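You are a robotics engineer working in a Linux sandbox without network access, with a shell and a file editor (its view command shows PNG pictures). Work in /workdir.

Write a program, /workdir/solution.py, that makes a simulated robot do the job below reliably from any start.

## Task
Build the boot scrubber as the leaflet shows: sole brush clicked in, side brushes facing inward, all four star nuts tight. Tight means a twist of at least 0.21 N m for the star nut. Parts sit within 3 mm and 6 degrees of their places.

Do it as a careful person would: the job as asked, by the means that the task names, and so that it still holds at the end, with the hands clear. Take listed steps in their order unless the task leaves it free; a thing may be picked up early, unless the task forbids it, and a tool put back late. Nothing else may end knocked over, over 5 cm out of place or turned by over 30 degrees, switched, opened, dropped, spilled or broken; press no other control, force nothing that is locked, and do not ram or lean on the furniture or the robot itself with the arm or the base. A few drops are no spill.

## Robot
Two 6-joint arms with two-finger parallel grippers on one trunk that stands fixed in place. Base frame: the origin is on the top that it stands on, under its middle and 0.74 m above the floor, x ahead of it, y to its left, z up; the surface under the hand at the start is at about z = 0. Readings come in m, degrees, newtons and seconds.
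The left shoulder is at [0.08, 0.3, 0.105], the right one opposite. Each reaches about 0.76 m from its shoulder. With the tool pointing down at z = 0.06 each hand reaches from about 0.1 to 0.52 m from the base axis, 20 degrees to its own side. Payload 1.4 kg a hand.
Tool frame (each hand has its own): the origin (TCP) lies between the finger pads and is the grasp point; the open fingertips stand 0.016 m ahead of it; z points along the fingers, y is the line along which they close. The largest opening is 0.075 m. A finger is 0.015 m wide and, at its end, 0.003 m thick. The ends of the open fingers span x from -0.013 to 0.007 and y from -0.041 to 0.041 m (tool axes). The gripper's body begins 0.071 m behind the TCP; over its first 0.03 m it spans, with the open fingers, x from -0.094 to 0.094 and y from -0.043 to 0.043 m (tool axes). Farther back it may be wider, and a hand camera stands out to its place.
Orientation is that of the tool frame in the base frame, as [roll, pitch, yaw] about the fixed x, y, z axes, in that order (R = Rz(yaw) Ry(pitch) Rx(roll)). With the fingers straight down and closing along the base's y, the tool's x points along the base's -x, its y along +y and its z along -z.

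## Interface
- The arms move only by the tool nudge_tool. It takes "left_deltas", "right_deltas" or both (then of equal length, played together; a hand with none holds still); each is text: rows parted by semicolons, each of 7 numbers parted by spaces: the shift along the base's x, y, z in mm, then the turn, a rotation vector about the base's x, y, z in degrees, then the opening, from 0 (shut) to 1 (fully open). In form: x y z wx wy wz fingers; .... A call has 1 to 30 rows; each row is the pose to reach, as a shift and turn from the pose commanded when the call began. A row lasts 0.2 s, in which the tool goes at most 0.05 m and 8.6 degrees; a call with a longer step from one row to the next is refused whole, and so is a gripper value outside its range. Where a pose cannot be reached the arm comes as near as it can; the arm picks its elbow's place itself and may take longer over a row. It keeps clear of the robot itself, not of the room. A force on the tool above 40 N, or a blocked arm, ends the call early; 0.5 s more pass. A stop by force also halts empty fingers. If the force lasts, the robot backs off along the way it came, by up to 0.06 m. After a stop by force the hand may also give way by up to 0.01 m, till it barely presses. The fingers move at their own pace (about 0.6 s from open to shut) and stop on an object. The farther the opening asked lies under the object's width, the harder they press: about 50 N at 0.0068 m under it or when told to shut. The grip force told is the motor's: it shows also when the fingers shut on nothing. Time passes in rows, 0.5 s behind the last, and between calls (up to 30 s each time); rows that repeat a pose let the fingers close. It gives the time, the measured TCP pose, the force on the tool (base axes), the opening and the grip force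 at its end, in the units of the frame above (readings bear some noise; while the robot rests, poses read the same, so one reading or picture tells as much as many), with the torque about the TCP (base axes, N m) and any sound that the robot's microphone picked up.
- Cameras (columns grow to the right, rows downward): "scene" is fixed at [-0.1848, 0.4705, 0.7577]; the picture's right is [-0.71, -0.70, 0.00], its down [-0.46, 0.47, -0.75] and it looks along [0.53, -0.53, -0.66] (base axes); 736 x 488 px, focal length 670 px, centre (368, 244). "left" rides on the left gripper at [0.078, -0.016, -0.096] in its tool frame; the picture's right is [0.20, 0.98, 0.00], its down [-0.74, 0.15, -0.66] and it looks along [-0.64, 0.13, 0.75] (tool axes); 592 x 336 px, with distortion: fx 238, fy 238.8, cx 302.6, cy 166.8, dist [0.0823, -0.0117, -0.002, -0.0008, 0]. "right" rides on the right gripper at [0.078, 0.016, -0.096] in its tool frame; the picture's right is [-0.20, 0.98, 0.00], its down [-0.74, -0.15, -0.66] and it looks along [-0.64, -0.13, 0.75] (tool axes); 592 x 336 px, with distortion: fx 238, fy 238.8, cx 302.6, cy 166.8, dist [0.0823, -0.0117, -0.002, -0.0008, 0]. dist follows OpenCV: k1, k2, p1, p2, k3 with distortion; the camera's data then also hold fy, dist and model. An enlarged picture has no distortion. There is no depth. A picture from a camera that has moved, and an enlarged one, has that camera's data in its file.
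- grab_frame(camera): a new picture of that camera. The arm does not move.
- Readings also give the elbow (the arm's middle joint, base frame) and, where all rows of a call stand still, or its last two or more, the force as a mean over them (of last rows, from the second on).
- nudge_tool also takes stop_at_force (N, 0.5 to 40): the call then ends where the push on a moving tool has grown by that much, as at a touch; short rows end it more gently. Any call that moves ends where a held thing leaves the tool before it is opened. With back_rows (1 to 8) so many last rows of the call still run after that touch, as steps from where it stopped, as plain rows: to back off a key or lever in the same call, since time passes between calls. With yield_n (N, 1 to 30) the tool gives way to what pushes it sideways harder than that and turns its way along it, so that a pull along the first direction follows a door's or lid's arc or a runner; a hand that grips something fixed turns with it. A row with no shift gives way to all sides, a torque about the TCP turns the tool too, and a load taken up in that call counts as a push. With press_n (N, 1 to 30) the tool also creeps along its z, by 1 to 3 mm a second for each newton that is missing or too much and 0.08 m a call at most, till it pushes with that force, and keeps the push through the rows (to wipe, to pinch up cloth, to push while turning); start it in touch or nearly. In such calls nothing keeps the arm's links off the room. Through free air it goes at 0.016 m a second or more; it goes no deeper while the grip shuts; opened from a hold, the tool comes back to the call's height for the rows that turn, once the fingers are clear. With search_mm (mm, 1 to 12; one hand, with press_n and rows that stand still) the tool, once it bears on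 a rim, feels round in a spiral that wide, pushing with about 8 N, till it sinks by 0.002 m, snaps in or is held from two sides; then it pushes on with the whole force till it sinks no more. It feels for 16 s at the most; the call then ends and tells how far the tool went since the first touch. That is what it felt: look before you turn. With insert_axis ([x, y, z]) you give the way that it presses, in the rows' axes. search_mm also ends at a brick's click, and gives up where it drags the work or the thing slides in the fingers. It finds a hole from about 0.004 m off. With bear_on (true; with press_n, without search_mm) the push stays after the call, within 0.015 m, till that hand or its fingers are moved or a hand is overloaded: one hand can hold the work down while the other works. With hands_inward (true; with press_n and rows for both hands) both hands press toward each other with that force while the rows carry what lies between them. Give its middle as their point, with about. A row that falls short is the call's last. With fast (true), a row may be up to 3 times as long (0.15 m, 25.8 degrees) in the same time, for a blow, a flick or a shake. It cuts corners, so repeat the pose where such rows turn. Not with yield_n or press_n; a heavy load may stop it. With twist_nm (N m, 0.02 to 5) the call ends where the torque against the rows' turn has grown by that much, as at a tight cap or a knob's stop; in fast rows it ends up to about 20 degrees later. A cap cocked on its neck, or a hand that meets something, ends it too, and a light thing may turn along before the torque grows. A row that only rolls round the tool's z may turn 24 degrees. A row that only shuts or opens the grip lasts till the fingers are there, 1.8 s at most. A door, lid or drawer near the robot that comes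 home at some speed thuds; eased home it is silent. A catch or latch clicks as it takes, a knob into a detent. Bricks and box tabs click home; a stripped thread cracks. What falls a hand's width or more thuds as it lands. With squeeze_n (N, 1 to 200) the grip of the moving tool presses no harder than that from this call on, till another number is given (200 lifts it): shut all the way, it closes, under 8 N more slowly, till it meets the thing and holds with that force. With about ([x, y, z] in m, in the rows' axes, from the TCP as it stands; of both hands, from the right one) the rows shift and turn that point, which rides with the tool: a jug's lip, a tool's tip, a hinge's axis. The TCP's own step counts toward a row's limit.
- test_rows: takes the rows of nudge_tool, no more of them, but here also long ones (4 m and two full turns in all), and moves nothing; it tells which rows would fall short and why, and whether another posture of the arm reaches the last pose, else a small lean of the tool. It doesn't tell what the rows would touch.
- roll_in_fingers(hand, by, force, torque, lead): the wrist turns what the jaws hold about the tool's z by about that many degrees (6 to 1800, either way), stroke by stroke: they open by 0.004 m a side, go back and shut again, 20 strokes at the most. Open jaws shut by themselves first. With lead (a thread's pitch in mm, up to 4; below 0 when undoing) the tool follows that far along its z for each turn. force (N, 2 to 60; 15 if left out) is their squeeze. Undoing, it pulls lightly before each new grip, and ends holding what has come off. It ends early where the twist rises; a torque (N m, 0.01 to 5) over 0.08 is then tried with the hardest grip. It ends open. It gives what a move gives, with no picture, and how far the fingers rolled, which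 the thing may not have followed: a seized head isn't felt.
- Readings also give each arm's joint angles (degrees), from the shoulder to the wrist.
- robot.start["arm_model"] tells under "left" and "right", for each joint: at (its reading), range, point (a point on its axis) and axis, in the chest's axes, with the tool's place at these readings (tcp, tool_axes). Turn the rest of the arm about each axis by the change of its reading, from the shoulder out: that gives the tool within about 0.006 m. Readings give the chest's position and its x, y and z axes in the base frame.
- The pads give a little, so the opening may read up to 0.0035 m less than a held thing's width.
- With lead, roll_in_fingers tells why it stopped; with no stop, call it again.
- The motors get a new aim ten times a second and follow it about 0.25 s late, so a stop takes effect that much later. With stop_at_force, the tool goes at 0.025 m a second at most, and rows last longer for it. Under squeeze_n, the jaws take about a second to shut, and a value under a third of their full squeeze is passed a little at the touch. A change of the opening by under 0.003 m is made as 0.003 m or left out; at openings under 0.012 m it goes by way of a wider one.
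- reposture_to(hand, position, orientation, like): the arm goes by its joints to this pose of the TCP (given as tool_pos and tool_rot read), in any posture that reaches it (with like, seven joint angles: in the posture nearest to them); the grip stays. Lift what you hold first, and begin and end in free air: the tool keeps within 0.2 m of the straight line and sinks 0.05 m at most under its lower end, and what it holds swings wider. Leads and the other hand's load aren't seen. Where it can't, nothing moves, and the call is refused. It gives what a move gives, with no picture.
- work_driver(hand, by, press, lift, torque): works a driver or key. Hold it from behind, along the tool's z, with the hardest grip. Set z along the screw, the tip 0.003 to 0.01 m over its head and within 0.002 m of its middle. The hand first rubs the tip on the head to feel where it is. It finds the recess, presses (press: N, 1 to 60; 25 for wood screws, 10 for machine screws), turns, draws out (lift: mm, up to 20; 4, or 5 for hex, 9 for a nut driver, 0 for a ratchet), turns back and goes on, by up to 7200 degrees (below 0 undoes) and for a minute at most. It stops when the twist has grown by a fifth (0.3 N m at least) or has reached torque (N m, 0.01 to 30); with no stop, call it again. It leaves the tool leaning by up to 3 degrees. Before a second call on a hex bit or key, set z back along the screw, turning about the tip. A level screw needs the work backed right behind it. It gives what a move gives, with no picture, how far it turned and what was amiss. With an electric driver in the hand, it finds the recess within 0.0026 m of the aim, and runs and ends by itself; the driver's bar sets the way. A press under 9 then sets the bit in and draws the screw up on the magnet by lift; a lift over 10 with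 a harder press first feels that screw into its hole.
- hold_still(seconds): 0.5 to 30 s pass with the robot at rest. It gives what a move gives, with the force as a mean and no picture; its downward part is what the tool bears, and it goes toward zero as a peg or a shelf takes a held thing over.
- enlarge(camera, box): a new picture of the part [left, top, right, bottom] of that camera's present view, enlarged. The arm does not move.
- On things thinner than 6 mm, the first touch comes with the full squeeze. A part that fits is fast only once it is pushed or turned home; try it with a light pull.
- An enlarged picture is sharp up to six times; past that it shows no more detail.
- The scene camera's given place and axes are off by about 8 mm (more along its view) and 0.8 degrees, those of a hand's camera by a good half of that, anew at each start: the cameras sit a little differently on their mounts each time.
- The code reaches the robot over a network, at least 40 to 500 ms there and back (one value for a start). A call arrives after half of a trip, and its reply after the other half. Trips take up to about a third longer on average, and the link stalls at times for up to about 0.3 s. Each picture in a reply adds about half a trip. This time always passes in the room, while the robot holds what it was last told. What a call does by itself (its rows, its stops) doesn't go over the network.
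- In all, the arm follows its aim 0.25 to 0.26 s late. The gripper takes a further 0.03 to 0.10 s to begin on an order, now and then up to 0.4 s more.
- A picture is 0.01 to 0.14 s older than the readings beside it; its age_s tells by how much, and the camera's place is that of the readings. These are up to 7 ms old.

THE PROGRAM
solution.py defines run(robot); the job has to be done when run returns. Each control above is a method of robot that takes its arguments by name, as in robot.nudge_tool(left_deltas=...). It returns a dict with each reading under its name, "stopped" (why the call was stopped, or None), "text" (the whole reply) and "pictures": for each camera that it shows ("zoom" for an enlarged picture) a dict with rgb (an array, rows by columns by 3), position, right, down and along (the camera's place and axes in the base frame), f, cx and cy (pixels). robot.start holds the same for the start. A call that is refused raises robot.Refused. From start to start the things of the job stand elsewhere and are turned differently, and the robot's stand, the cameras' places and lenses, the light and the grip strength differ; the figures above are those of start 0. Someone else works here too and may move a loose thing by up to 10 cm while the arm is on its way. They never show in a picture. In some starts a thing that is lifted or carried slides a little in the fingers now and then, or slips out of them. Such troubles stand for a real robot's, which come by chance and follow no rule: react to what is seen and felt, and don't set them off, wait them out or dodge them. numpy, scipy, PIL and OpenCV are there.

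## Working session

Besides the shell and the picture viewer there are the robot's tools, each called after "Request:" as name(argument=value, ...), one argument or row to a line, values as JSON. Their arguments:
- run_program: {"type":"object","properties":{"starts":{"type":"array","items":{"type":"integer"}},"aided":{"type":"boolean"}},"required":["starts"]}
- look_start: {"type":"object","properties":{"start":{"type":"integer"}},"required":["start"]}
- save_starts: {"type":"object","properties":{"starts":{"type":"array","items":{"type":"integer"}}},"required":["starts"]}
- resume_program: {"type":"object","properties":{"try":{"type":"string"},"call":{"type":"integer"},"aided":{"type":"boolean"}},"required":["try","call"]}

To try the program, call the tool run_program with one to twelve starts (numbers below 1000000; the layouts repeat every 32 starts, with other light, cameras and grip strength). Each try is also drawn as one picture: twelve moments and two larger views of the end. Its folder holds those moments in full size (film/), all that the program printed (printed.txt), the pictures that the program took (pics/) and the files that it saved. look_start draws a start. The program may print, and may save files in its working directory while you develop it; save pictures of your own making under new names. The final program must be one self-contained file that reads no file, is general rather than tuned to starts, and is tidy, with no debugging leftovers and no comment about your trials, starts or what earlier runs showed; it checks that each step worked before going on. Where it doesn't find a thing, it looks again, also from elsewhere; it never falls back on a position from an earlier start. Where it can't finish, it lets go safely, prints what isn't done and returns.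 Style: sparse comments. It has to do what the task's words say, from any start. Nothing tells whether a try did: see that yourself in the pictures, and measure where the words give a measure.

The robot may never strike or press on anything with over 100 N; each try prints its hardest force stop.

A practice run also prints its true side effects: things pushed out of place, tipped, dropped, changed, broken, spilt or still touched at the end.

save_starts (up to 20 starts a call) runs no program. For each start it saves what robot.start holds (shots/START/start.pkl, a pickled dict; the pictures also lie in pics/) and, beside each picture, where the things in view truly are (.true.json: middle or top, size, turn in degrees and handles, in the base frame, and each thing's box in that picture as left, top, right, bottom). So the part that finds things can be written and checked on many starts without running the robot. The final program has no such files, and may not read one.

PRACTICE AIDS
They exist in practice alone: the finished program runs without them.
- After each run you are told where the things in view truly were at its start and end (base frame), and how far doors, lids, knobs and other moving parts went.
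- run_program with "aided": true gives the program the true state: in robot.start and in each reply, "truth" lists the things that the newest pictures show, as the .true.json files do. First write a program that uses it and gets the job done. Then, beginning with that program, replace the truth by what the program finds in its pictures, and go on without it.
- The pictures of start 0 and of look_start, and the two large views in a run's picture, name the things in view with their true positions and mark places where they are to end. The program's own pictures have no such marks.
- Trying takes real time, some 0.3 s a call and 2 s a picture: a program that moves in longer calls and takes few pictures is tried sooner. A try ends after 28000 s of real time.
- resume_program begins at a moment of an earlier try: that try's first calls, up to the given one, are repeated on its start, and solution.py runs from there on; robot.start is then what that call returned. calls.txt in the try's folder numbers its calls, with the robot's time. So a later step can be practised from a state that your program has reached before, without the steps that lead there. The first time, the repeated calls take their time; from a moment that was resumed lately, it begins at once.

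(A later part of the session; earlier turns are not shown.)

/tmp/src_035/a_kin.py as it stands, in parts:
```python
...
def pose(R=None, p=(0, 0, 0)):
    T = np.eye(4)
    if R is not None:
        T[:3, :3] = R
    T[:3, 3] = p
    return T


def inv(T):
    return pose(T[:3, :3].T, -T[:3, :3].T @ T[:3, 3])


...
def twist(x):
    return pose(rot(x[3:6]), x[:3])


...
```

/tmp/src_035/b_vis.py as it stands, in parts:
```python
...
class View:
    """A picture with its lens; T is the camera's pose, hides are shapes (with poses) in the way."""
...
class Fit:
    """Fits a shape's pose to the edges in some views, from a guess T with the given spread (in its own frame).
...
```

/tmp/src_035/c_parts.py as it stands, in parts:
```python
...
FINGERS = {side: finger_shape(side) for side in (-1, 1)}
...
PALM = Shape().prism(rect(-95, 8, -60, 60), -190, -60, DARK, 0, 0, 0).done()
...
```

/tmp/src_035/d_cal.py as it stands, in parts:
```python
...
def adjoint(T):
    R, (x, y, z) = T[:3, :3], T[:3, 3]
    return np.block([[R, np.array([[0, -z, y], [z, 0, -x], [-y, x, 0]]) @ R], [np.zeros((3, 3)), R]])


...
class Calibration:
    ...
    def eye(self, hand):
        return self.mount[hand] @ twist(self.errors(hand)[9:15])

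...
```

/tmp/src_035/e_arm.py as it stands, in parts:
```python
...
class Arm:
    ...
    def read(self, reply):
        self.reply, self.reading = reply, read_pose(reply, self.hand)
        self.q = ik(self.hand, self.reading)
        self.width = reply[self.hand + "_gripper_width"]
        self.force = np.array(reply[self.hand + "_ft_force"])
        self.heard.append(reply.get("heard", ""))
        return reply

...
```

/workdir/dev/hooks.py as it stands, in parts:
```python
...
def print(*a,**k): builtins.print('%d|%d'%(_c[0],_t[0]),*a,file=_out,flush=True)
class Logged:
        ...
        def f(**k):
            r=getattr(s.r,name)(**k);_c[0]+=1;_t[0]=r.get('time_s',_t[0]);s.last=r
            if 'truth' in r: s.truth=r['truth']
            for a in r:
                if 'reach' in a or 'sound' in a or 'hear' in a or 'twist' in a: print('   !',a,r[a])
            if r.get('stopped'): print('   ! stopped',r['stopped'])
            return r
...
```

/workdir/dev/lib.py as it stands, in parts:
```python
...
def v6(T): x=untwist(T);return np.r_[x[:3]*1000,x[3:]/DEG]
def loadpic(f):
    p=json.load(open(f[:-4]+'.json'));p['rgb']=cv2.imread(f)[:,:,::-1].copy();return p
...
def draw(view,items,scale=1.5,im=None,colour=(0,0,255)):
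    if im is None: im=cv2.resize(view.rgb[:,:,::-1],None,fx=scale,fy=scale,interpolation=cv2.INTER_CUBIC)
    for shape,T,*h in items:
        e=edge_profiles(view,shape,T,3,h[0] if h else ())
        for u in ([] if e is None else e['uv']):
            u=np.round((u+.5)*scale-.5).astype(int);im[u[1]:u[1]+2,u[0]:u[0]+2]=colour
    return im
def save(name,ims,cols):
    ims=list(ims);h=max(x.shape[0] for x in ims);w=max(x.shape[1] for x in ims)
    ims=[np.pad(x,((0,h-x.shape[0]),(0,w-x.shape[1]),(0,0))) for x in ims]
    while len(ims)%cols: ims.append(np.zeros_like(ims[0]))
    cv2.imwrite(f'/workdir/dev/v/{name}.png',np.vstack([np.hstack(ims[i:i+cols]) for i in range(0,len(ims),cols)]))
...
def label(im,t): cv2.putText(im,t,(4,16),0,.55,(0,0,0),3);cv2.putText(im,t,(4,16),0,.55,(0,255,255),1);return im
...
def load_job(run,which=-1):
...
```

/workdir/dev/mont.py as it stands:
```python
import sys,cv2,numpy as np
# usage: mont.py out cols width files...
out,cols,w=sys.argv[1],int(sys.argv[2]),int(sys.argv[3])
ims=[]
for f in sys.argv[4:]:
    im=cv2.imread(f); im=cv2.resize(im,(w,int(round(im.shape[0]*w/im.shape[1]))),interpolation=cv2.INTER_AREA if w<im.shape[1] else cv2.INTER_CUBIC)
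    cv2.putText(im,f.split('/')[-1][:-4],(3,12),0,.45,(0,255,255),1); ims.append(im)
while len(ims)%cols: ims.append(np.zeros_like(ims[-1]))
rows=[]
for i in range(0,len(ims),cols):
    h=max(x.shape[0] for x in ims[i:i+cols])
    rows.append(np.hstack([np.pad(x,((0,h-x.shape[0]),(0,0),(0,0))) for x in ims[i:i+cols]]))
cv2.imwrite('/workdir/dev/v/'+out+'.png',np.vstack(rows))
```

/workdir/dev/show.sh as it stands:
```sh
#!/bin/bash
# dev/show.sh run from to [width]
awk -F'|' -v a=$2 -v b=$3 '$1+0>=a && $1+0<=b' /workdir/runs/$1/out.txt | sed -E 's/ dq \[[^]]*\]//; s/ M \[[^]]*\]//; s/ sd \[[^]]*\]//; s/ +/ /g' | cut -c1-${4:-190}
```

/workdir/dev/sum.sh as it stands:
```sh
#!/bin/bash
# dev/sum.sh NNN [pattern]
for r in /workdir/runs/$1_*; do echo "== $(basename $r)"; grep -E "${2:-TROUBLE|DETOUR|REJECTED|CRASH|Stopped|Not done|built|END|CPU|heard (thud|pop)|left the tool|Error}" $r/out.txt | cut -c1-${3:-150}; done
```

```bash
cd /workdir; dev/sum.sh 035 "TROUBLE|CRASH|Stopped|Not done|built|END|CPU|heard (thud|pop)|Error" 130; for r in runs/035_*; do printf "%s " $(basename $r); grep AGREE $r/out.txt | awk '{printf "%s%s:%s ", substr($3,1,1),$4,$5}'; echo; done
```

```text
== 035_start205
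293|665 TROUBLE the side brush isn't where it was
797|1902 The boot scrubber is built.
797|1902 CPU 213 s, 324 MB
== 035_start206
159|420 TROUBLE the scraper bar doesn't go in
164|428 TROUBLE the left arm didn't get there
192|492 TROUBLE the scraper bar doesn't go in
207|527 TROUBLE the scraper bar doesn't go in
353|867    ! heard thud
353|867 TROUBLE stopped in row 21 (left hand): the held thing left the tool; the commanded pose is now the measured one
368|897 TROUBLE the sleeve isn't where it was
435|1081 TROUBLE stopped in row 5 (left hand): the held thing left the tool; the commanded pose is now the measured one
449|1108 TROUBLE the sleeve isn't where it was
581|1462 TROUBLE no sleeve was to be found
651|1646 TROUBLE no sleeve was to be found
729|1873 TROUBLE no sleeve was to be found
800|2066 TROUBLE no sleeve was to be found
865|2223 TROUBLE no sleeve was to be found
933|2402 TROUBLE no sleeve was to be found
933|2402 CRASH Traceback (most recent call last):
933|2402 CPU 350 s, 308 MB
== 035_start207
135|355 TROUBLE the sole brush doesn't click in
797|2147 The boot scrubber is built.
797|2147 CPU 153 s, 309 MB
== 035_start208
380|852 TROUBLE the nut isn't where it was
614|1458 TROUBLE stopped in row 14 (right hand): the held thing left the tool; the commanded pose is now the measured one
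875|2111 The boot scrubber is built.
875|2111 CPU 248 s, 308 MB
== 035_start209
443|973 TROUBLE the nut isn't where it was
781|1817 The boot scrubber is built.
781|1817 CPU 168 s, 310 MB
== 035_start210
311|666 TROUBLE the side brush isn't where it was
755|1814 The boot scrubber is built.
755|1814 CPU 231 s, 298 MB
== 035_start211
267|638 TROUBLE the sleeve has slipped
271|646 TROUBLE stopped in row 3 (right hand): the held thing left the tool; the commanded pose is now the measured one
731|1926 The boot scrubber is built.
731|1926 CPU 205 s, 306 MB
== 035_start212
316|654 TROUBLE the side brush isn't where it was
367|749 TROUBLE stopped in row 10 (right hand): the held thing left the tool; the commanded pose is now the measured one
441|897 TROUBLE the side brush has slid in the fingers
899|2039 The boot scrubber is built.
899|2039 CPU 203 s, 309 MB
== 035_start213
804|1892 The boot scrubber is built.
804|1892 CPU 228 s, 313 MB
== 035_start214
716|1690 The boot scrubber is built.
716|1690 CPU 173 s, 313 MB
== 035_start215
303|708 TROUBLE stopped in row 4 (left hand): the held thing left the tool; the commanded pose is now the measured one
693|1740 TROUBLE the nut isn't where it was
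856|2160 The boot scrubber is built.
856|2160 CPU 216 s, 311 MB
== 035_start216
780|1858 The boot scrubber is built.
780|1858 CPU 166 s, 305 MB
035_start205 l3:0.74 l3:0.74 r3:0.78 r3:0.78 l7:0.72 l7:0.72 r7:0.74 r7:0.74 
035_start206 l3:0.74 l3:0.74 r3:0.80 r3:0.80 l7:0.76 l7:0.76 r7:0.77 r7:0.77 
035_start207 l3:0.72 l3:0.72 r3:0.80 r3:0.80 l7:0.74 l7:0.74 r7:0.79 r7:0.79 
035_start208 l3:0.77 l3:0.77 r3:0.77 r3:0.77 l7:0.76 l7:0.76 r7:0.74 r7:0.74 
035_start209 l3:0.69 l3:0.69 r3:0.75 r3:0.75 l7:0.72 l7:0.72 r7:0.78 r7:0.78 
035_start210 l3:0.73 l3:0.73 r3:0.74 r3:0.74 l7:0.74 l7:0.74 r7:0.73 r7:0.73 
035_start211 l3:0.74 l3:0.74 r3:0.77 r3:0.77 l7:0.72 l7:0.72 r7:0.76 r7:0.76 
035_start212 l3:0.77 l3:0.77 r3:0.73 r3:0.73 l7:0.77 l7:0.77 r7:0.73 r7:0.73 
035_start213 l3:0.67 l3:0.67 r3:0.75 r3:0.75 l7:0.69 l7:0.69 r7:0.74 r7:0.74 
035_start214 l3:0.76 l3:0.76 r3:0.70 r3:0.70 l7:0.75 l7:0.75 r7:0.71 r7:0.71 
035_start215 l3:0.77 l3:0.77 r3:0.72 r3:0.72 l7:0.77 l7:0.77 r7:0.74 r7:0.74 
035_start216 l3:0.68 l3:0.68 r3:0.78 r3:0.78 l7:0.66 l7:0.66 r7:0.76 r7:0.76 
```

View /workdir/runs/035_start206/film.png

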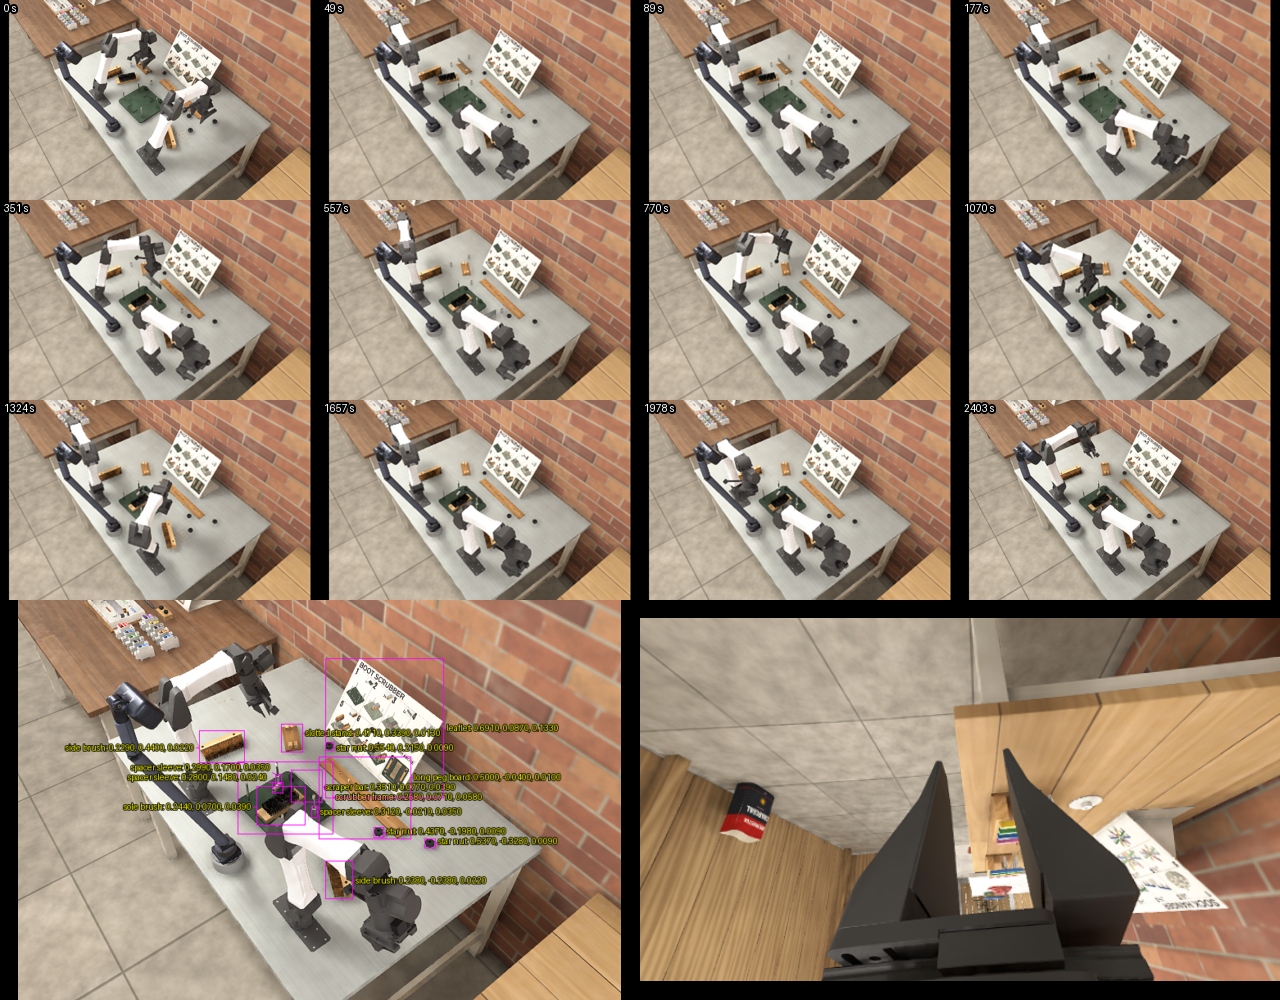

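```bash
cd /workdir; dev/show.sh 035_start206 128 212 175 | grep -vE " grip " | cut -c1-175 | head -90
```

```text
128|336 glide left at [469.79 334.05 43.18] err [-1.18 -0.9 2.03] F [-0.3 -0.7 0.1] w 29.2
129|338 trim left at [471.73 335.66 41. ] err [ 0.76 0.71 -0.14] F [0.8 0. 0. ] w 29.2
131|342 glide left at [471.83 335.35 69.47] err [ 0.86 0.4 -1.68] F [ 0.4 0.2 -2.7] w 4.3
132|342 held sup 0.56 83 views 1 x [-3.81 -0.09 -2.37 -0.03 0.13 -0.04] cpu 0.5
132|342 STEP deliver cpu 99
134|350 held sup 0.59 167 views 2 x [-3.88 -0.16 -2.32 -0.07 0.14 -0.01] cpu 0.6
135|350 frame left sup 0.76 348 x [-0.73 0.47 0.35 0.02 0.09 -0.06] 
139|365 settle left at [356.56 91.43 95.91] err [ 4.19 -0.71 10.56] F [-0.4 2. 13.5] w 4.3
140|365 frame left sup 0.77 340 x [-0.21 0.55 0.07 0.04 -0.01 -0.07] 
141|365 held sup 0.45 79 views 1 x [ -1.36 -0.59 -13.92 -0.02 -1.62 0.09] cpu 0.6
144|378 settle left at [353.8 90.85 95.9 ] err [ 1.37 -2.13 -1.61] F [ 0.9 0.5 10.2] w 4.3
145|378 frame left sup 0.72 329 x [-0.2 0.95 0.16 0.08 0. -0.12] 
146|378 held sup 0.54 82 views 1 x [-3.83 0.04 -2.11 -0.01 -0.59 0.01] cpu 0.6
149|391 settle left at [355.03 90.45 93.46] err [ 3.58 -0.74 8.09] F [ 0. 2.3 22.1] w 4.3
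150|391 frame left sup 0.71 330 x [ 0.5 1.15 -0.25 0.12 -0.11 -0.11] 
151|391 held sup 0.54 80 views 1 x [ 0.05 -0.58 -13.11 0. -1.49 0.1 ] cpu 0.6
154|404 settle left at [353.4 91.32 93. ] err [ 1.7 -3.38 -3.35] F [ 1. 0.1 18.8] w 4.3
155|404 frame left sup 0.54 327 x [ 0.95 0.99 -0.37 0.12 -0.13 -0.1 ] 
156|404 held sup 0.54 83 views 1 x [-4.22 -0.02 -2.08 -0. 0.01 0.01] cpu 0.6
157|410 glide left at [353.51 91.53 86.26] err [ 2.26 -0.49 23.58] F [-2. 3.3 30.9] w 4.3
158|415 wiggle left at [353.71 91.53 86.17] err [ 2.47 -0.49 23.49] F [-0.9 3.1 30.8] w 4.3
159|420 wiggle left at [353.61 91.14 85.24] err [ 2.37 -0.88 22.55] F [-0.8 3.3 29.9] w 4.3
159|420 TROUBLE the scraper bar doesn't go in
160|421 get_clear left 1
161|423 glide left at [353.59 91.13 87.13] err [ 2.35 -0.89 14.45] F [-0.2 2.6 25. ] w 4.3
162|423 frame scene sup 0.74 733 x [-0.02 -0.25 0.07 -0. 0.01 0.15] 
162|423 STEP deliver cpu 104
163|426 get_clear left 0
164|428 glide left at [347.8 139.88 140.6 ] err [-1.31 -1.44 -2.01] F [-1.2 0.9 -3.8] w 4.3
164|428 TROUBLE the left arm didn't get there
165|430 get_clear left 1
166|432 glide left at [348.16 178.38 137.22] err [-0.95 -2.93 -5.38] F [ 0.4 -0.8 -2.4] w 4.3
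167|432 frame scene sup 0.77 740 x [-0.05 0.01 0.07 -0.01 0. -0.02] 
167|432 STEP deliver cpu 104
169|435 held sup 0.49 172 views 2 x [ 5.63 -0.24 -7.7 0.05 -1.67 0.1 ] cpu 0.6
170|435 frame left sup 0.73 328 x [-1.07 1.28 0.54 0.08 0.12 -0.11] 
173|446 settle left at [352.59 99.29 91.67] err [ 0.55 -1. 0.15] F [ 0.2 -1.4 -1.3] w 4.3
174|446 frame left sup 0.67 349 x [-0.54 -0.45 0.31 -0.05 0.09 0.07] 
175|446 held sup 0.64 156 views 2 x [-5.47 -0.33 -8.11 -0.04 -0.69 0.02] cpu 0.5
176|452 settle left at [352.49 88.94 90.1 ] err [-0.39 -0.7 -1.57] F [ 0.3 0.8 -2.5] w 4.3
177|452 frame left sup 0.74 314 x [-0.8 0.02 0.43 -0.02 0.11 -0.01] 
178|452 held sup 0.73 79 views 1 x [ -2.84 -0.24 -11.87 0.07 -1.71 0.06] cpu 0.6
181|465 settle left at [351.57 91.13 94.84] err [-0.93 0.08 -0.98] F [-1.7 0.4 -3.2] w 4.3
182|465 frame left sup 0.71 321 x [-0.07 -0.39 0.14 -0.02 0.05 0.06] 
183|465 held sup 0.68 81 views 1 x [ -2.18 -0.21 -11.04 0.05 -1.69 0.05] cpu 0.7
185|474 settle left at [352.33 93.03 93.55] err [-0.36 0.66 -1.23] F [-1.1 -1.3 -2.6] w 4.3
186|474 frame left sup 0.70 327 x [-0.32 -0.37 0.22 -0.03 0.08 0.04] 
187|474 held sup 0.64 80 views 1 x [ -2.35 -0.24 -11.81 0.08 -1.63 0.06] cpu 0.6
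188|479 glide left at [352.83 92.2 75.86] err [0.08 0.13 2.25] F [-0.9 0.7 -2.1] w 4.3
189|481 glide left at [352.58 91.95 69.46] err [-0.17 -0.11 2.85] F [ 0.7 -0.3 -1.5] w 4.3
190|483 glide left at [353.2 91.67 68.06] err [ 0.45 -0.4 8.46] F [0.2 0. 2.3] w 4.3
191|488 wiggle left at [352.89 91.47 68.16] err [ 0.14 -0.59 8.55] F [-0.6 -0.4 0.1] w 4.3
192|492 wiggle left at [353.79 91.26 68.86] err [ 1.04 -0.8 9.25] F [ 0.2 -0.3 0.3] w 4.3
192|492 TROUBLE the scraper bar doesn't go in
193|493 get_clear left 1
194|496 glide left at [353.37 91.45 83.24] err [ 0.62 -0.62 -2.88] F [ 0.7 -0.7 -2.7] w 4.3
195|496 frame scene sup 0.76 674 x [ 0.17 -0.01 0.05 -0. 0. -0. ] 
195|496 STEP deliver cpu 108
197|499 held sup 0.66 160 views 2 x [-6.27 -0.56 -7.69 -0.15 -0.52 -0.02] cpu 0.7
198|499 frame left sup 0.77 337 x [ 0.09 -0.29 -0.02 -0.02 -0. 0.04] 
201|510 settle left at [352.66 89.68 91.62] err [-0.15 0.24 0.73] F [ 0.1 0.3 -2.2] w 4.3
202|510 frame left sup 0.70 317 x [-0.15 -0.22 0.18 -0.01 0.06 0.03] 
203|510 held sup 0.66 160 views 2 x [-6.33 -0.54 -7.44 -0.13 -0.56 0.01] cpu 0.6
204|516 glide left at [352.59 90.65 70.88] err [-0.38 1.34 2.06] F [ 0.1 1. -1.1] w 4.3
205|518 glide left at [353.01 90.38 68.48] err [0.04 1.06 6.66] F [ 1.2 -1. 2.8] w 4.3
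206|522 wiggle left at [352.81 90.38 68.48] err [-0.16 1.07 6.66] F [-0.2 -0.4 0. ] w 4.3
207|527 wiggle left at [353.01 90.67 68.58] err [0.04 1.36 6.76] F [ 0.2 -0.1 1.2] w 4.3
207|527 TROUBLE the scraper bar doesn't go in
208|528 get_clear left 1
209|530 glide left at [353.01 90.47 80.87] err [ 0.04 1.16 -3.16] F [-0.6 0.6 -3.4] w 4.3
210|530 frame scene sup 0.76 674 x [-0.04 0.06 0.03 -0. 0. -0.02] 
210|530 STEP deliver cpu 111
210|530 STEP set_aside cpu 111
210|530 DETOUR scraper bar left cost 0.0 lean 19 skew 0 open 0 [ 306. -114. 0.] cpu 0.7
212|537 held sup 0.65 239 views 3 x [-6.39 -0.54 -8.21 -0.14 -0.35 -0.03] cpu 0.5
```

```bash
cd /workdir && dev/show.sh 035_start206 425 730 190 | grep -E "SEATED|ADOPT|STEP|PLAN|EXAM|TROUBLE|DETOUR"; cat src/fz_tumbled.py
```

```text
431|1070 STEP deliver cpu 169
435|1081 TROUBLE stopped in row 5 (left hand): the held thing left the tool; the commanded pose is now the measured one
439|1086 STEP recheck cpu 170
449|1108 TROUBLE the sleeve isn't where it was
450|1108 STEP survey_again (array([0.18, 0.16, 0.03]),)
477|1172 SEATED []
477|1172 ADOPT sleeve 1 0.53(217,395,@0) 0.48(352,-265,@0) 0.46(191,396,@0) 0.45(255,387,@0) 0.41(352,-18,@1) 0.34(230,91,@0)
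488|1203 EXAMINE sleeve 0.18 [217.94 395.24 19.98] tilt 4 cpu 1.0
488|1203 ADOPT sleeve 0.49 0.18(218,395,@4)
498|1229 EXAMINE sleeve 0.17 [ 356.64 -268.93 16.69] tilt 4 cpu 3.1
498|1229 ADOPT sleeve 0.49 0.17(357,-269,@4)
509|1255 EXAMINE sleeve 0.30 [192.95 398.33 18.2 ] tilt 6 cpu 0.9
509|1255 ADOPT sleeve 0.49 0.30(193,398,@6)
509|1255 STEP fetch cpu 189
509|1255 STEP survey_again ()
543|1328 SEATED []
543|1328 ADOPT sleeve 1 0.50(235,395,@0) 0.46(190,397,@0) 0.46(353,-268,@0) 0.45(224,83,@0) 0.43(311,46,@1) 0.41(537,195,@0)
554|1375 EXAMINE sleeve 0.08 [ 26.62 110.7 21.75] tilt 117 cpu 1.1
554|1375 ADOPT sleeve 0.49 0.08(27,111,@117)
569|1425 EXAMINE sleeve 0.00 [ 25.2 149.68 8.98] tilt 90 cpu 1.4
569|1425 ADOPT sleeve 0.49 0.00(25,150,@90)
581|1462 EXAMINE sleeve 0.47 [224.48 82.92 73.31] tilt 90 cpu 1.2
581|1462 ADOPT sleeve 0.49 0.47(224,83,@90)
581|1462 TROUBLE no sleeve was to be found
582|1462 STEP fetch cpu 212
582|1462 STEP survey_again ()
617|1538 SEATED []
617|1538 ADOPT sleeve 1 0.44(419,-187,@0) 0.44(250,121,@0) 0.43(353,-266,@0) 0.43(188,393,@0) 0.41(534,195,@1) 0.36(233,392,@0)
626|1577 EXAMINE sleeve 0.12 [ 420.12 -188.77 17.24] tilt 3 cpu 1.1
626|1577 ADOPT sleeve 0.49 0.12(420,-189,@3)
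640|1617 EXAMINE sleeve 0.28 [170. 406.76 11.13] tilt 92 cpu 1.2
640|1617 ADOPT sleeve 0.49 0.28(170,407,@92)
651|1646 EXAMINE sleeve 0.21 [253.05 123.36 24.53] tilt 88 cpu 1.3
651|1646 ADOPT sleeve 0.49 0.21(253,123,@88)
651|1646 TROUBLE no sleeve was to be found
652|1646 STEP fetch cpu 240
652|1646 STEP survey_again ()
688|1726 SEATED []
688|1726 ADOPT sleeve 1 0.57(245,53,@1) 0.50(355,-266,@0) 0.41(536,195,@0) 0.40(243,126,@0) 0.39(416,-183,@0) 0.37(217,396,@1)
703|1798 EXAMINE sleeve 0.00 [ 27.88 113.08 12.13] tilt 79 cpu 1.5
703|1798 ADOPT sleeve 0.49 0.00(28,113,@79)
716|1838 EXAMINE sleeve 0.01 [ 24.11 163.88 20. ] tilt 1 cpu 1.8
716|1838 ADOPT sleeve 0.49 0.01(24,164,@1)
729|1873 EXAMINE sleeve 0.17 [491.03 -42.75 18.1 ] tilt 92 cpu 1.1
729|1873 ADOPT sleeve 0.49 0.17(491,-43,@92)
729|1873 TROUBLE no sleeve was to be found
730|1873 STEP fetch cpu 273
730|1873 STEP survey_again ()


# ---------------------------------------------------------------- a part that lies any way up

def longest(kind):
    """A thing's longest side, as a vector in its own frame."""
    size = SHAPES[kind].high - SHAPES[kind].low
    return np.eye(3)[size.argmax()] * size.max()


def faces(kind):
    """The rotations that lay a part on one of its long sides."""
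    R = Rotation.create_group("O").as_matrix().round()
    return R[R[:, 2] @ longest(kind) == 0]


@lru_cache
def boxed(kind):
    """A coarse stand-in for a part, made of boxes."""
    s = Shape(longest(kind).max() * 1000 / 6)
    for low, high in SHAPES[kind].boxes * ([800, 800, 1000] if kind == "sleeve" else 1000):
        s.prism(rect(low[0], high[0], low[1], high[1]), low[2], high[2], METAL)
    return s.done()


def masked(view, known, near):
    """A copy of a view in which the robot and the edges of known things don't count."""
    view = copy(view)
    view.scale = view.f[0] / np.linalg.norm(near - view.T[:3, 3])
    uv = np.stack(np.meshgrid(*[np.arange(3, n, 6) for n in view.size]), -1)
    screens = [(t.shape, t.T) for t in known if t.kind in ("leaflet", "wall")]
    free = ~hidden(view, view.on_plane(uv.reshape(-1, 2), near[2]), view.hides + screens)
    free = cv2.erode(cv2.resize(np.float32(free).reshape(uv.shape[:2]), tuple(view.size)), np.ones((9, 9)))
    for thing in known:
        e = edge_profiles(view, thing.shape, thing.T, 1)
        for u in e["uv"].astype(int) if e else ():
            cv2.circle(free, tuple(u), int(0.003 * view.scale + 2), 0, -1)
    view.free = free
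    return view


def stray_edges(view):
    """The edges of a masked view, by their doubled angles, and where there could be any."""
    img = np.log(view.maps()[0] + 30)
    gx, gy = cv2.Sobel(img, -1, 1, 0), cv2.Sobel(img, -1, 0, 1)
    cos, sin = (gy * gy - gx * gx).sum(2), -2 * (gx * gy).sum(2)
    full = np.hypot(cos, sin) + 0.1
    return cv2.merge([cos / full, sin / full, full / full]) * view.free[..., None]


def smeared(field, px):
    field = cv2.GaussianBlur(field, (0, 0), px)
    size = np.hypot(field[..., :1], field[..., 1:2]) + 1e-6
    field[..., :2] *= np.tanh(size * max(px / 2, 1)) / size
    field[[0, -1]] = field[:, [0, -1]] = 0
    return field


def likeness(fields, box, R, p):
    """How well a box shape lies along the edges, at each of these rotations and middles."""
    total, count = 0, 0.5 * len(box.P)
    P, D, n1, n2 = (np.float32(v) for v in (box.P - box.middle, box.D, box.n1, box.n2))
    for view, field in fields:
        M = inv(view.T)
        Rc, pc = np.float32(M[:3, :3] @ R).transpose(0, 2, 1), np.float32(apply(M, p))[:, None]
        Pc, Dc, eye = P @ Rc + pc, D @ Rc, -(Rc @ pc.transpose(0, 2, 1))[..., 0]
        shown = (eye @ n1.T > (P * n1).sum(1)) | (eye @ n2.T > (P * n2).sum(1))
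        u, v = (Dc[..., k] * Pc[..., 2] - Pc[..., k] * Dc[..., 2] for k in (0, 1))
        cos, sin, free = np.moveaxis(sample(field, view.pixels(Pc)), 2, 0)
        total = total + (shown * (cos * (u * u - v * v) + sin * 2 * u * v) / (u * u + v * v + 1e-12)).sum(1)
        count = count + (shown * free).sum(1)
    return total / count


def rummage(kind, near, spread, views, rng):
    """Rough poses of a part near a point: many random ones, each led to the edges about it."""
    box, length, n = boxed(kind), longest(kind).max(), int(20000 + 8e6 * spread ** 2)
    arms = np.linalg.norm((box.high - box.middle) * (1 - np.eye(3)), axis=1)

    def turned(v):
        return Rotation.from_rotvec(v).as_matrix()

    def lowest(R):
        return -((box.corners - box.middle) @ R[:, 2].T).min(0)

    R = turned(np.outer(rng.uniform(0, 2 * np.pi, n), UP)) @ turned(rng.normal(0, 0.3, (n, 3)) * rng.integers(2, size=(n, 1)))
    R = R @ rng.choice(faces(kind), n)
    p = np.c_[near[:2] + rng.normal(0, spread, (n, 2)), lowest(R) + rng.choice([0, 0, 0, 0.008, 0.015, 0.015, 0.03, 0.06], n)]
    edges = [stray_edges(view) for view in views]
    for blur, keep, tries in (0.022, 2000, 12), (0.015, 1000, 16), (0.01, 400, 24), (0.005, 200, 30):
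        blur *= np.sqrt(length)
        fields = [(view, smeared(field, blur * view.scale)) for view, field in zip(views, edges)]
        score = np.concatenate([likeness(fields, box, R[k:k + 2000], p[k:k + 2000]) for k in range(0, len(p), 2000)])
        R, p, score = (v[np.argsort(-score)[:keep]] for v in (R, p, score))
        for _ in range(tries):
            S, q = R @ turned(rng.normal(0, 0.7 * blur, (keep, 3)) / arms), p + rng.normal(0, 0.7 * blur, (keep, 3))
            q[:, 2] = np.maximum(q[:, 2], lowest(S) - 0.002)
            new = likeness(fields, box, S, q)
            better = new > score
            R[better], p[better], score[better] = S[better], q[better], new[better]
    best = []
    for k in np.argsort(-score):
        if all(np.linalg.norm(p[k] - p[j]) > 0.01 for j in best):
            best.append(k)
    return [pose(R[k], p[k] - R[k] @ box.middle) for k in best[:5]]
```

```bash
cd /workdir && dev/show.sh 035_start206 118 131 175; o=runs/035_start206/o; ls $o | sed -n 24,50p | tr '\n' ' '; python3 dev/mont.py m 3 620 $o/126_scraperbar.jpg $o/132_held.jpg $o/134_held.jpg $o/141_held.jpg $o/146_held.jpg $o/162_frame.jpg $o/169_held.jpg $o/178_held.jpg $o/203_held.jpg 2>&1 | tail -1
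```

```text
118|315 ! heard snap
118|315 push 10 left at [222.99 68.7 46.19] err [0.13 0.12 1.02] F [-1.4 0.2 5.9] w 53.2
119|317 push 0 left at [223.08 68.2 46.58] err [ 0.22 -0.37 1.41] F [ 0.5 -0.6 -2.7] w 53.2
120|318 grip left at [223.78 67.29 47.68] err [ 0.92 -1.28 2.51] F [-1. 0.2 0. ] w 68.3
121|320 glide left at [215.69 68.89 77.3 ] err [-0.33 0.6 -2.2 ] F [-0.3 -0.1 0.2] w 68.3
122|320 frame left sup 0.80 247 x [ 0.49 -0.47 -0.36 -0.04 -0.07 0.07] 
122|320 thing sole brush sup 0.76 49 x [-0.17 -0.14 0.37 -0.37 -0. -0.04]
122|320 seat 0 off [ 0.17 -0.01 0.37]
122|320 MISFIT sole brush 0.4
122|320 STEP fetch cpu 98
122|320 PLAN scraper bar [472.59 354.24 31.3 ] tilt 0 seat 0 left cost 1.4 lean 20 skew 0 open 29 cpu 0.1
124|327 grip left at [467.51 287.9 95.32] err [-2.6 -1.38 5.66] F [-0.8 0.1 0.6] w 29.2
125|327 thing stand sup 0.84 222 x [ 1.82 1.24 -0.13 -0.03 -0.08 0.09]
125|327 thing sleeve sup 0.00 0 x [0. 0. 0. 0. 0. 0.]
125|327 thing scraper bar sup 0.87 210 x [ 2.22 0.97 -0.14 -0.04 -0.01 0.34]
126|332 settle left at [469.75 319.3 83.41] err [-0.77 -0.82 -0.56] F [ 0.8 -0.1 -0.2] w 29.2
127|332 thing scraper bar sup 0.85 196 x [-0.55 -0.05 -0.53 -0.03 -0.02 -0.14]
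128|336 glide left at [469.79 334.05 43.18] err [-1.18 -0.9 2.03] F [-0.3 -0.7 0.1] w 29.2
129|338 trim left at [471.73 335.66 41. ] err [ 0.76 0.71 -0.14] F [0.8 0. 0. ] w 29.2
130|339 grip left at [471.33 335.46 40.2 ] err [ 0.36 0.51 -0.95] F [-1.7 -1.4 -0.6] w 4.6
131|342 glide left at [471.83 335.35 69.47] err [ 0.86 0.4 -1.68] F [ 0.4 0.2 -2.7] w 4.3
110_frame.jpg 111_held.jpg 114_frame.jpg 115_held.jpg 122_frame.jpg 122_solebrush.jpg 125_scraperbar.jpg 125_sleeve.jpg 125_stand.jpg 127_scraperbar.jpg 132_held.jpg 134_held.jpg 135_frame.jpg 140_frame.jpg 141_held.jpg 145_frame.jpg 146_held.jpg 150_frame.jpg 151_held.jpg 155_frame.jpg 156_held.jpg 162_frame.jpg 167_frame.jpg 169_held.jpg 170_frame.jpg 174_frame.jpg 175_held.jpg AttributeError: 'NoneType' object has no attribute 'shape'
```

```bash
cd /workdir && o=runs/035_start206/o; python3 dev/mont.py m 3 620 $o/127_scraperbar.jpg $o/132_held.jpg $o/134_held.jpg $o/141_held.jpg $o/146_held.jpg $o/162_frame.jpg $o/169_held.jpg $o/178_held.jpg $o/203_held.jpg 2>&1 | tail -1
```

```text
(no output)
```

View /workdir/dev/v/m.png

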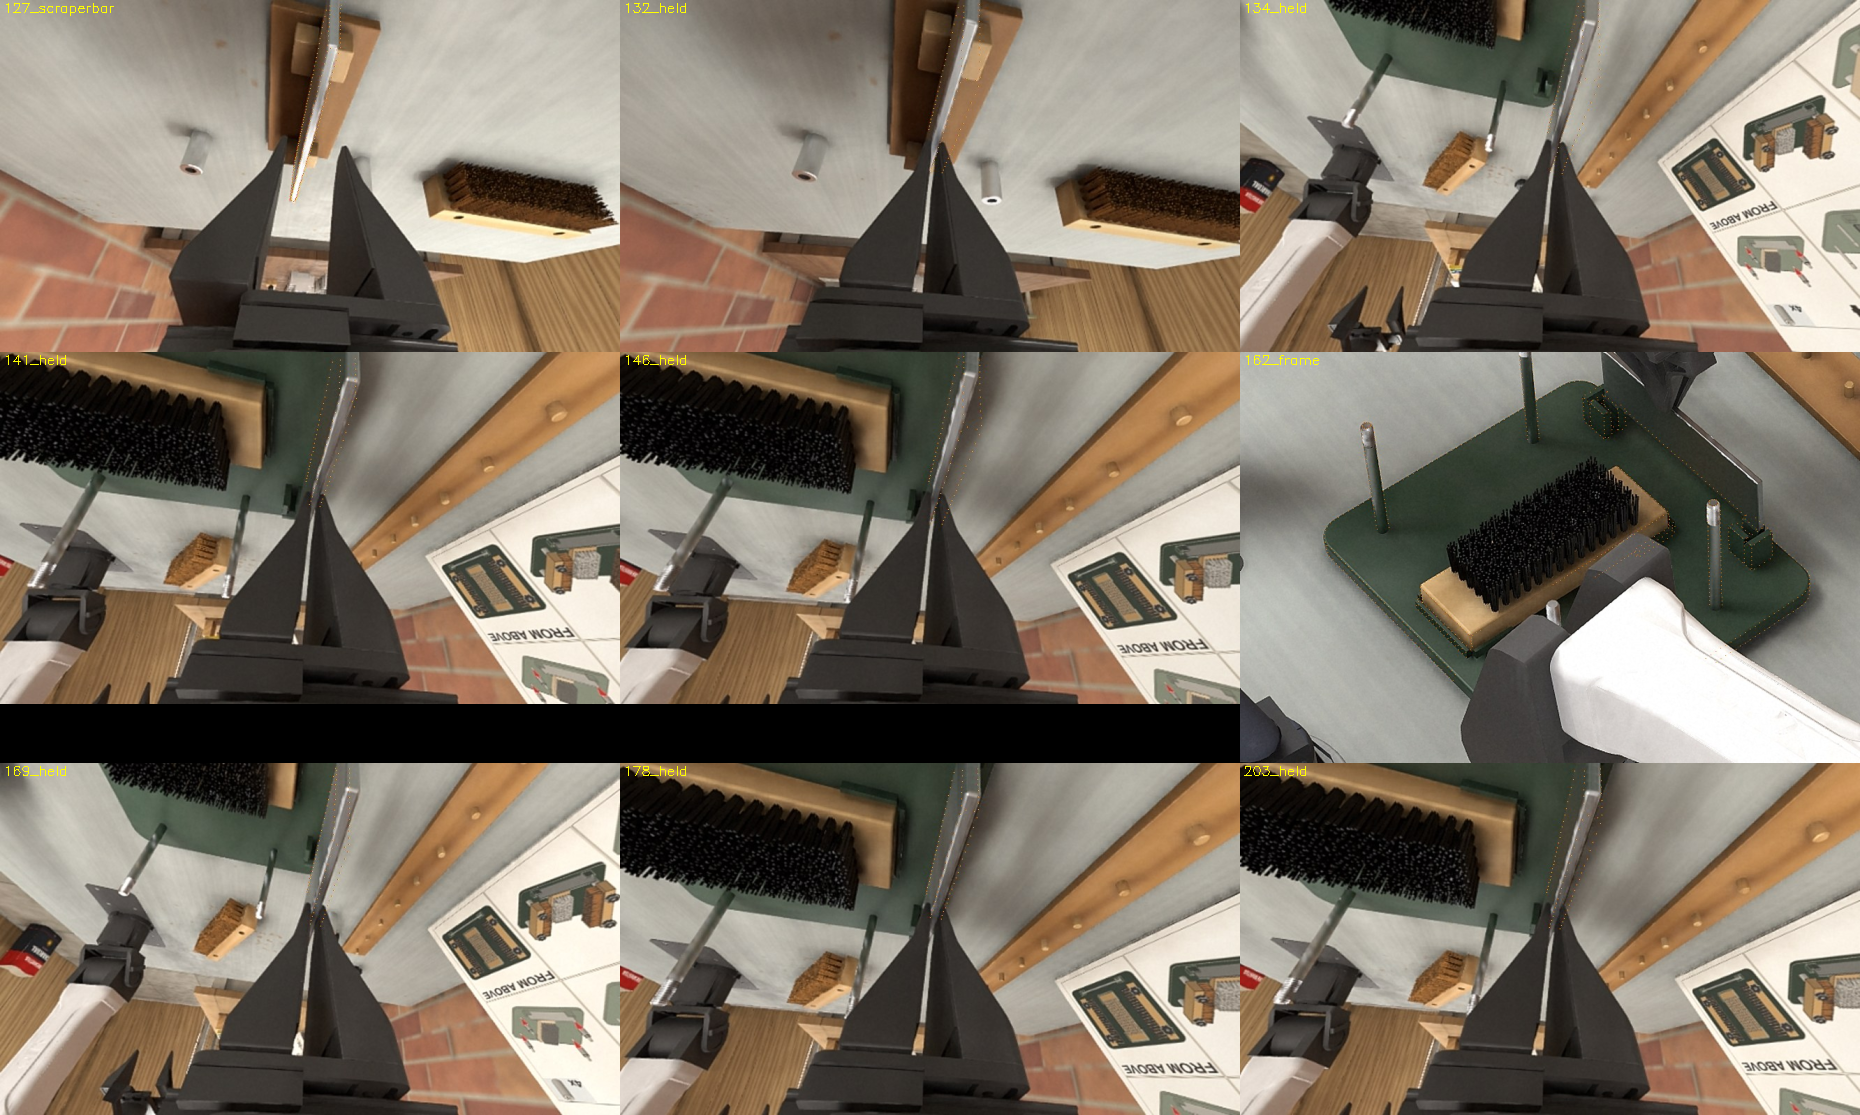

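```bash
cd /workdir && cat > /tmp/b.py <<'E'
exec(open('/workdir/dev/lib.py').read())
run='035_start206';job=load_job(run,132);arm=job.arms['left'];thing=arm.held
A=adjoint(inv(arm.grasped));ims=[]
for c in (132,134,141,146,169,178,203):
    v=View(loadpic(job.pics[c]),job.gains['left']);v.T=job.cal.eye('left');v.hides=[(PALM,np.eye(4))]+[(FINGERS[s],pose(None,[0,s*.0043/2,0])) for s in(-1,1)]
    res=[]
    for sx,sz,st in((.005,.006,.04),(.008,.015,.1)):
        spread = A @ np.diag([sx, 0.0005, sz, 0.005, st, 0.005]) ** 2 @ A.T
        slides=[A @ [x, 0, z, 0, turn, 0] for x in (-.01,-0.005, 0, 0.005,.01) for z in np.arange(-.005,.031,.005) for turn in (-.24,-.16,-0.08, 0, 0.08,.16,.24)]
        fits=sorted((Fit([v],thing.shape,arm.grasped,spread,[.003,.002,.001,.001],start=x) for x in slides),key=lambda f:-f.support)
        print(c,sz,' | '.join('%.2f %s'%(f.support,v6(twist(f.x))[[0,2,4]].round(0)) for f in fits[:1]+fits[5:6]+fits[20:21]))
    im=draw(v,[(thing.shape,fits[0].T)],3)[:520,680:1080];ims.append(label(im,str(c)))
save('m',ims,4)
E
python3 /tmp/b.py
```

```text
132 0.006 0.56 [-4. -3.  0.] | 0.56 [-5. -2. -0.] | 0.56 [-4. -2.  0.]
132 0.015 0.60 [-10.  -1.  -3.] | 0.58 [-5. -4.  1.] | 0.56 [-4. -3.  1.]
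134 0.006 0.57 [-3. -2. -0.] | 0.56 [-3. -2. -0.] | 0.56 [-3. -2. -0.]
134 0.015 0.58 [ 12. -41.  -3.] | 0.56 [-4. -3.  0.] | 0.55 [-6. -3. -0.]
141 0.006 0.53 [ -5. -15.  -2.] | 0.48 [  7. -12.  -2.] | 0.45 [ -1. -14.  -2.]
141 0.015 0.70 [ -5. -23.   1.] | 0.69 [ -5. -23.   1.] | 0.62 [ -3. -23.   1.]
146 0.006 0.54 [-4. -2. -1.] | 0.54 [-4. -2. -1.] | 0.53 [-4. -3. -1.]
146 0.015 0.55 [-4. -2. -1.] | 0.54 [-4. -1. -2.] | 0.53 [-3. -1. -2.]
169 0.006 0.61 [-5. -9. -1.] | 0.61 [-5. -9. -1.] | 0.55 [-2. -9. -1.]
169 0.015 0.69 [ -2. -20.  -2.] | 0.68 [ -2. -20.  -2.] | 0.62 [ -4. -11.  -2.]
178 0.006 0.74 [ -5. -13.  -2.] | 0.74 [ -5. -13.  -2.] | 0.68 [  1. -11.  -2.]
178 0.015 0.76 [ -3. -18.  -2.] | 0.75 [ -3. -18.  -2.] | 0.71 [ -2. -14.  -2.]
203 0.006 0.70 [ -5. -12.  -3.] | 0.66 [ -5. -13.  -2.] | 0.63 [-6. -8. -1.]
203 0.015 0.71 [ -5. -14.  -2.] | 0.69 [ -3. -17.  -3.] | 0.64 [-6. -9. -1.]
```

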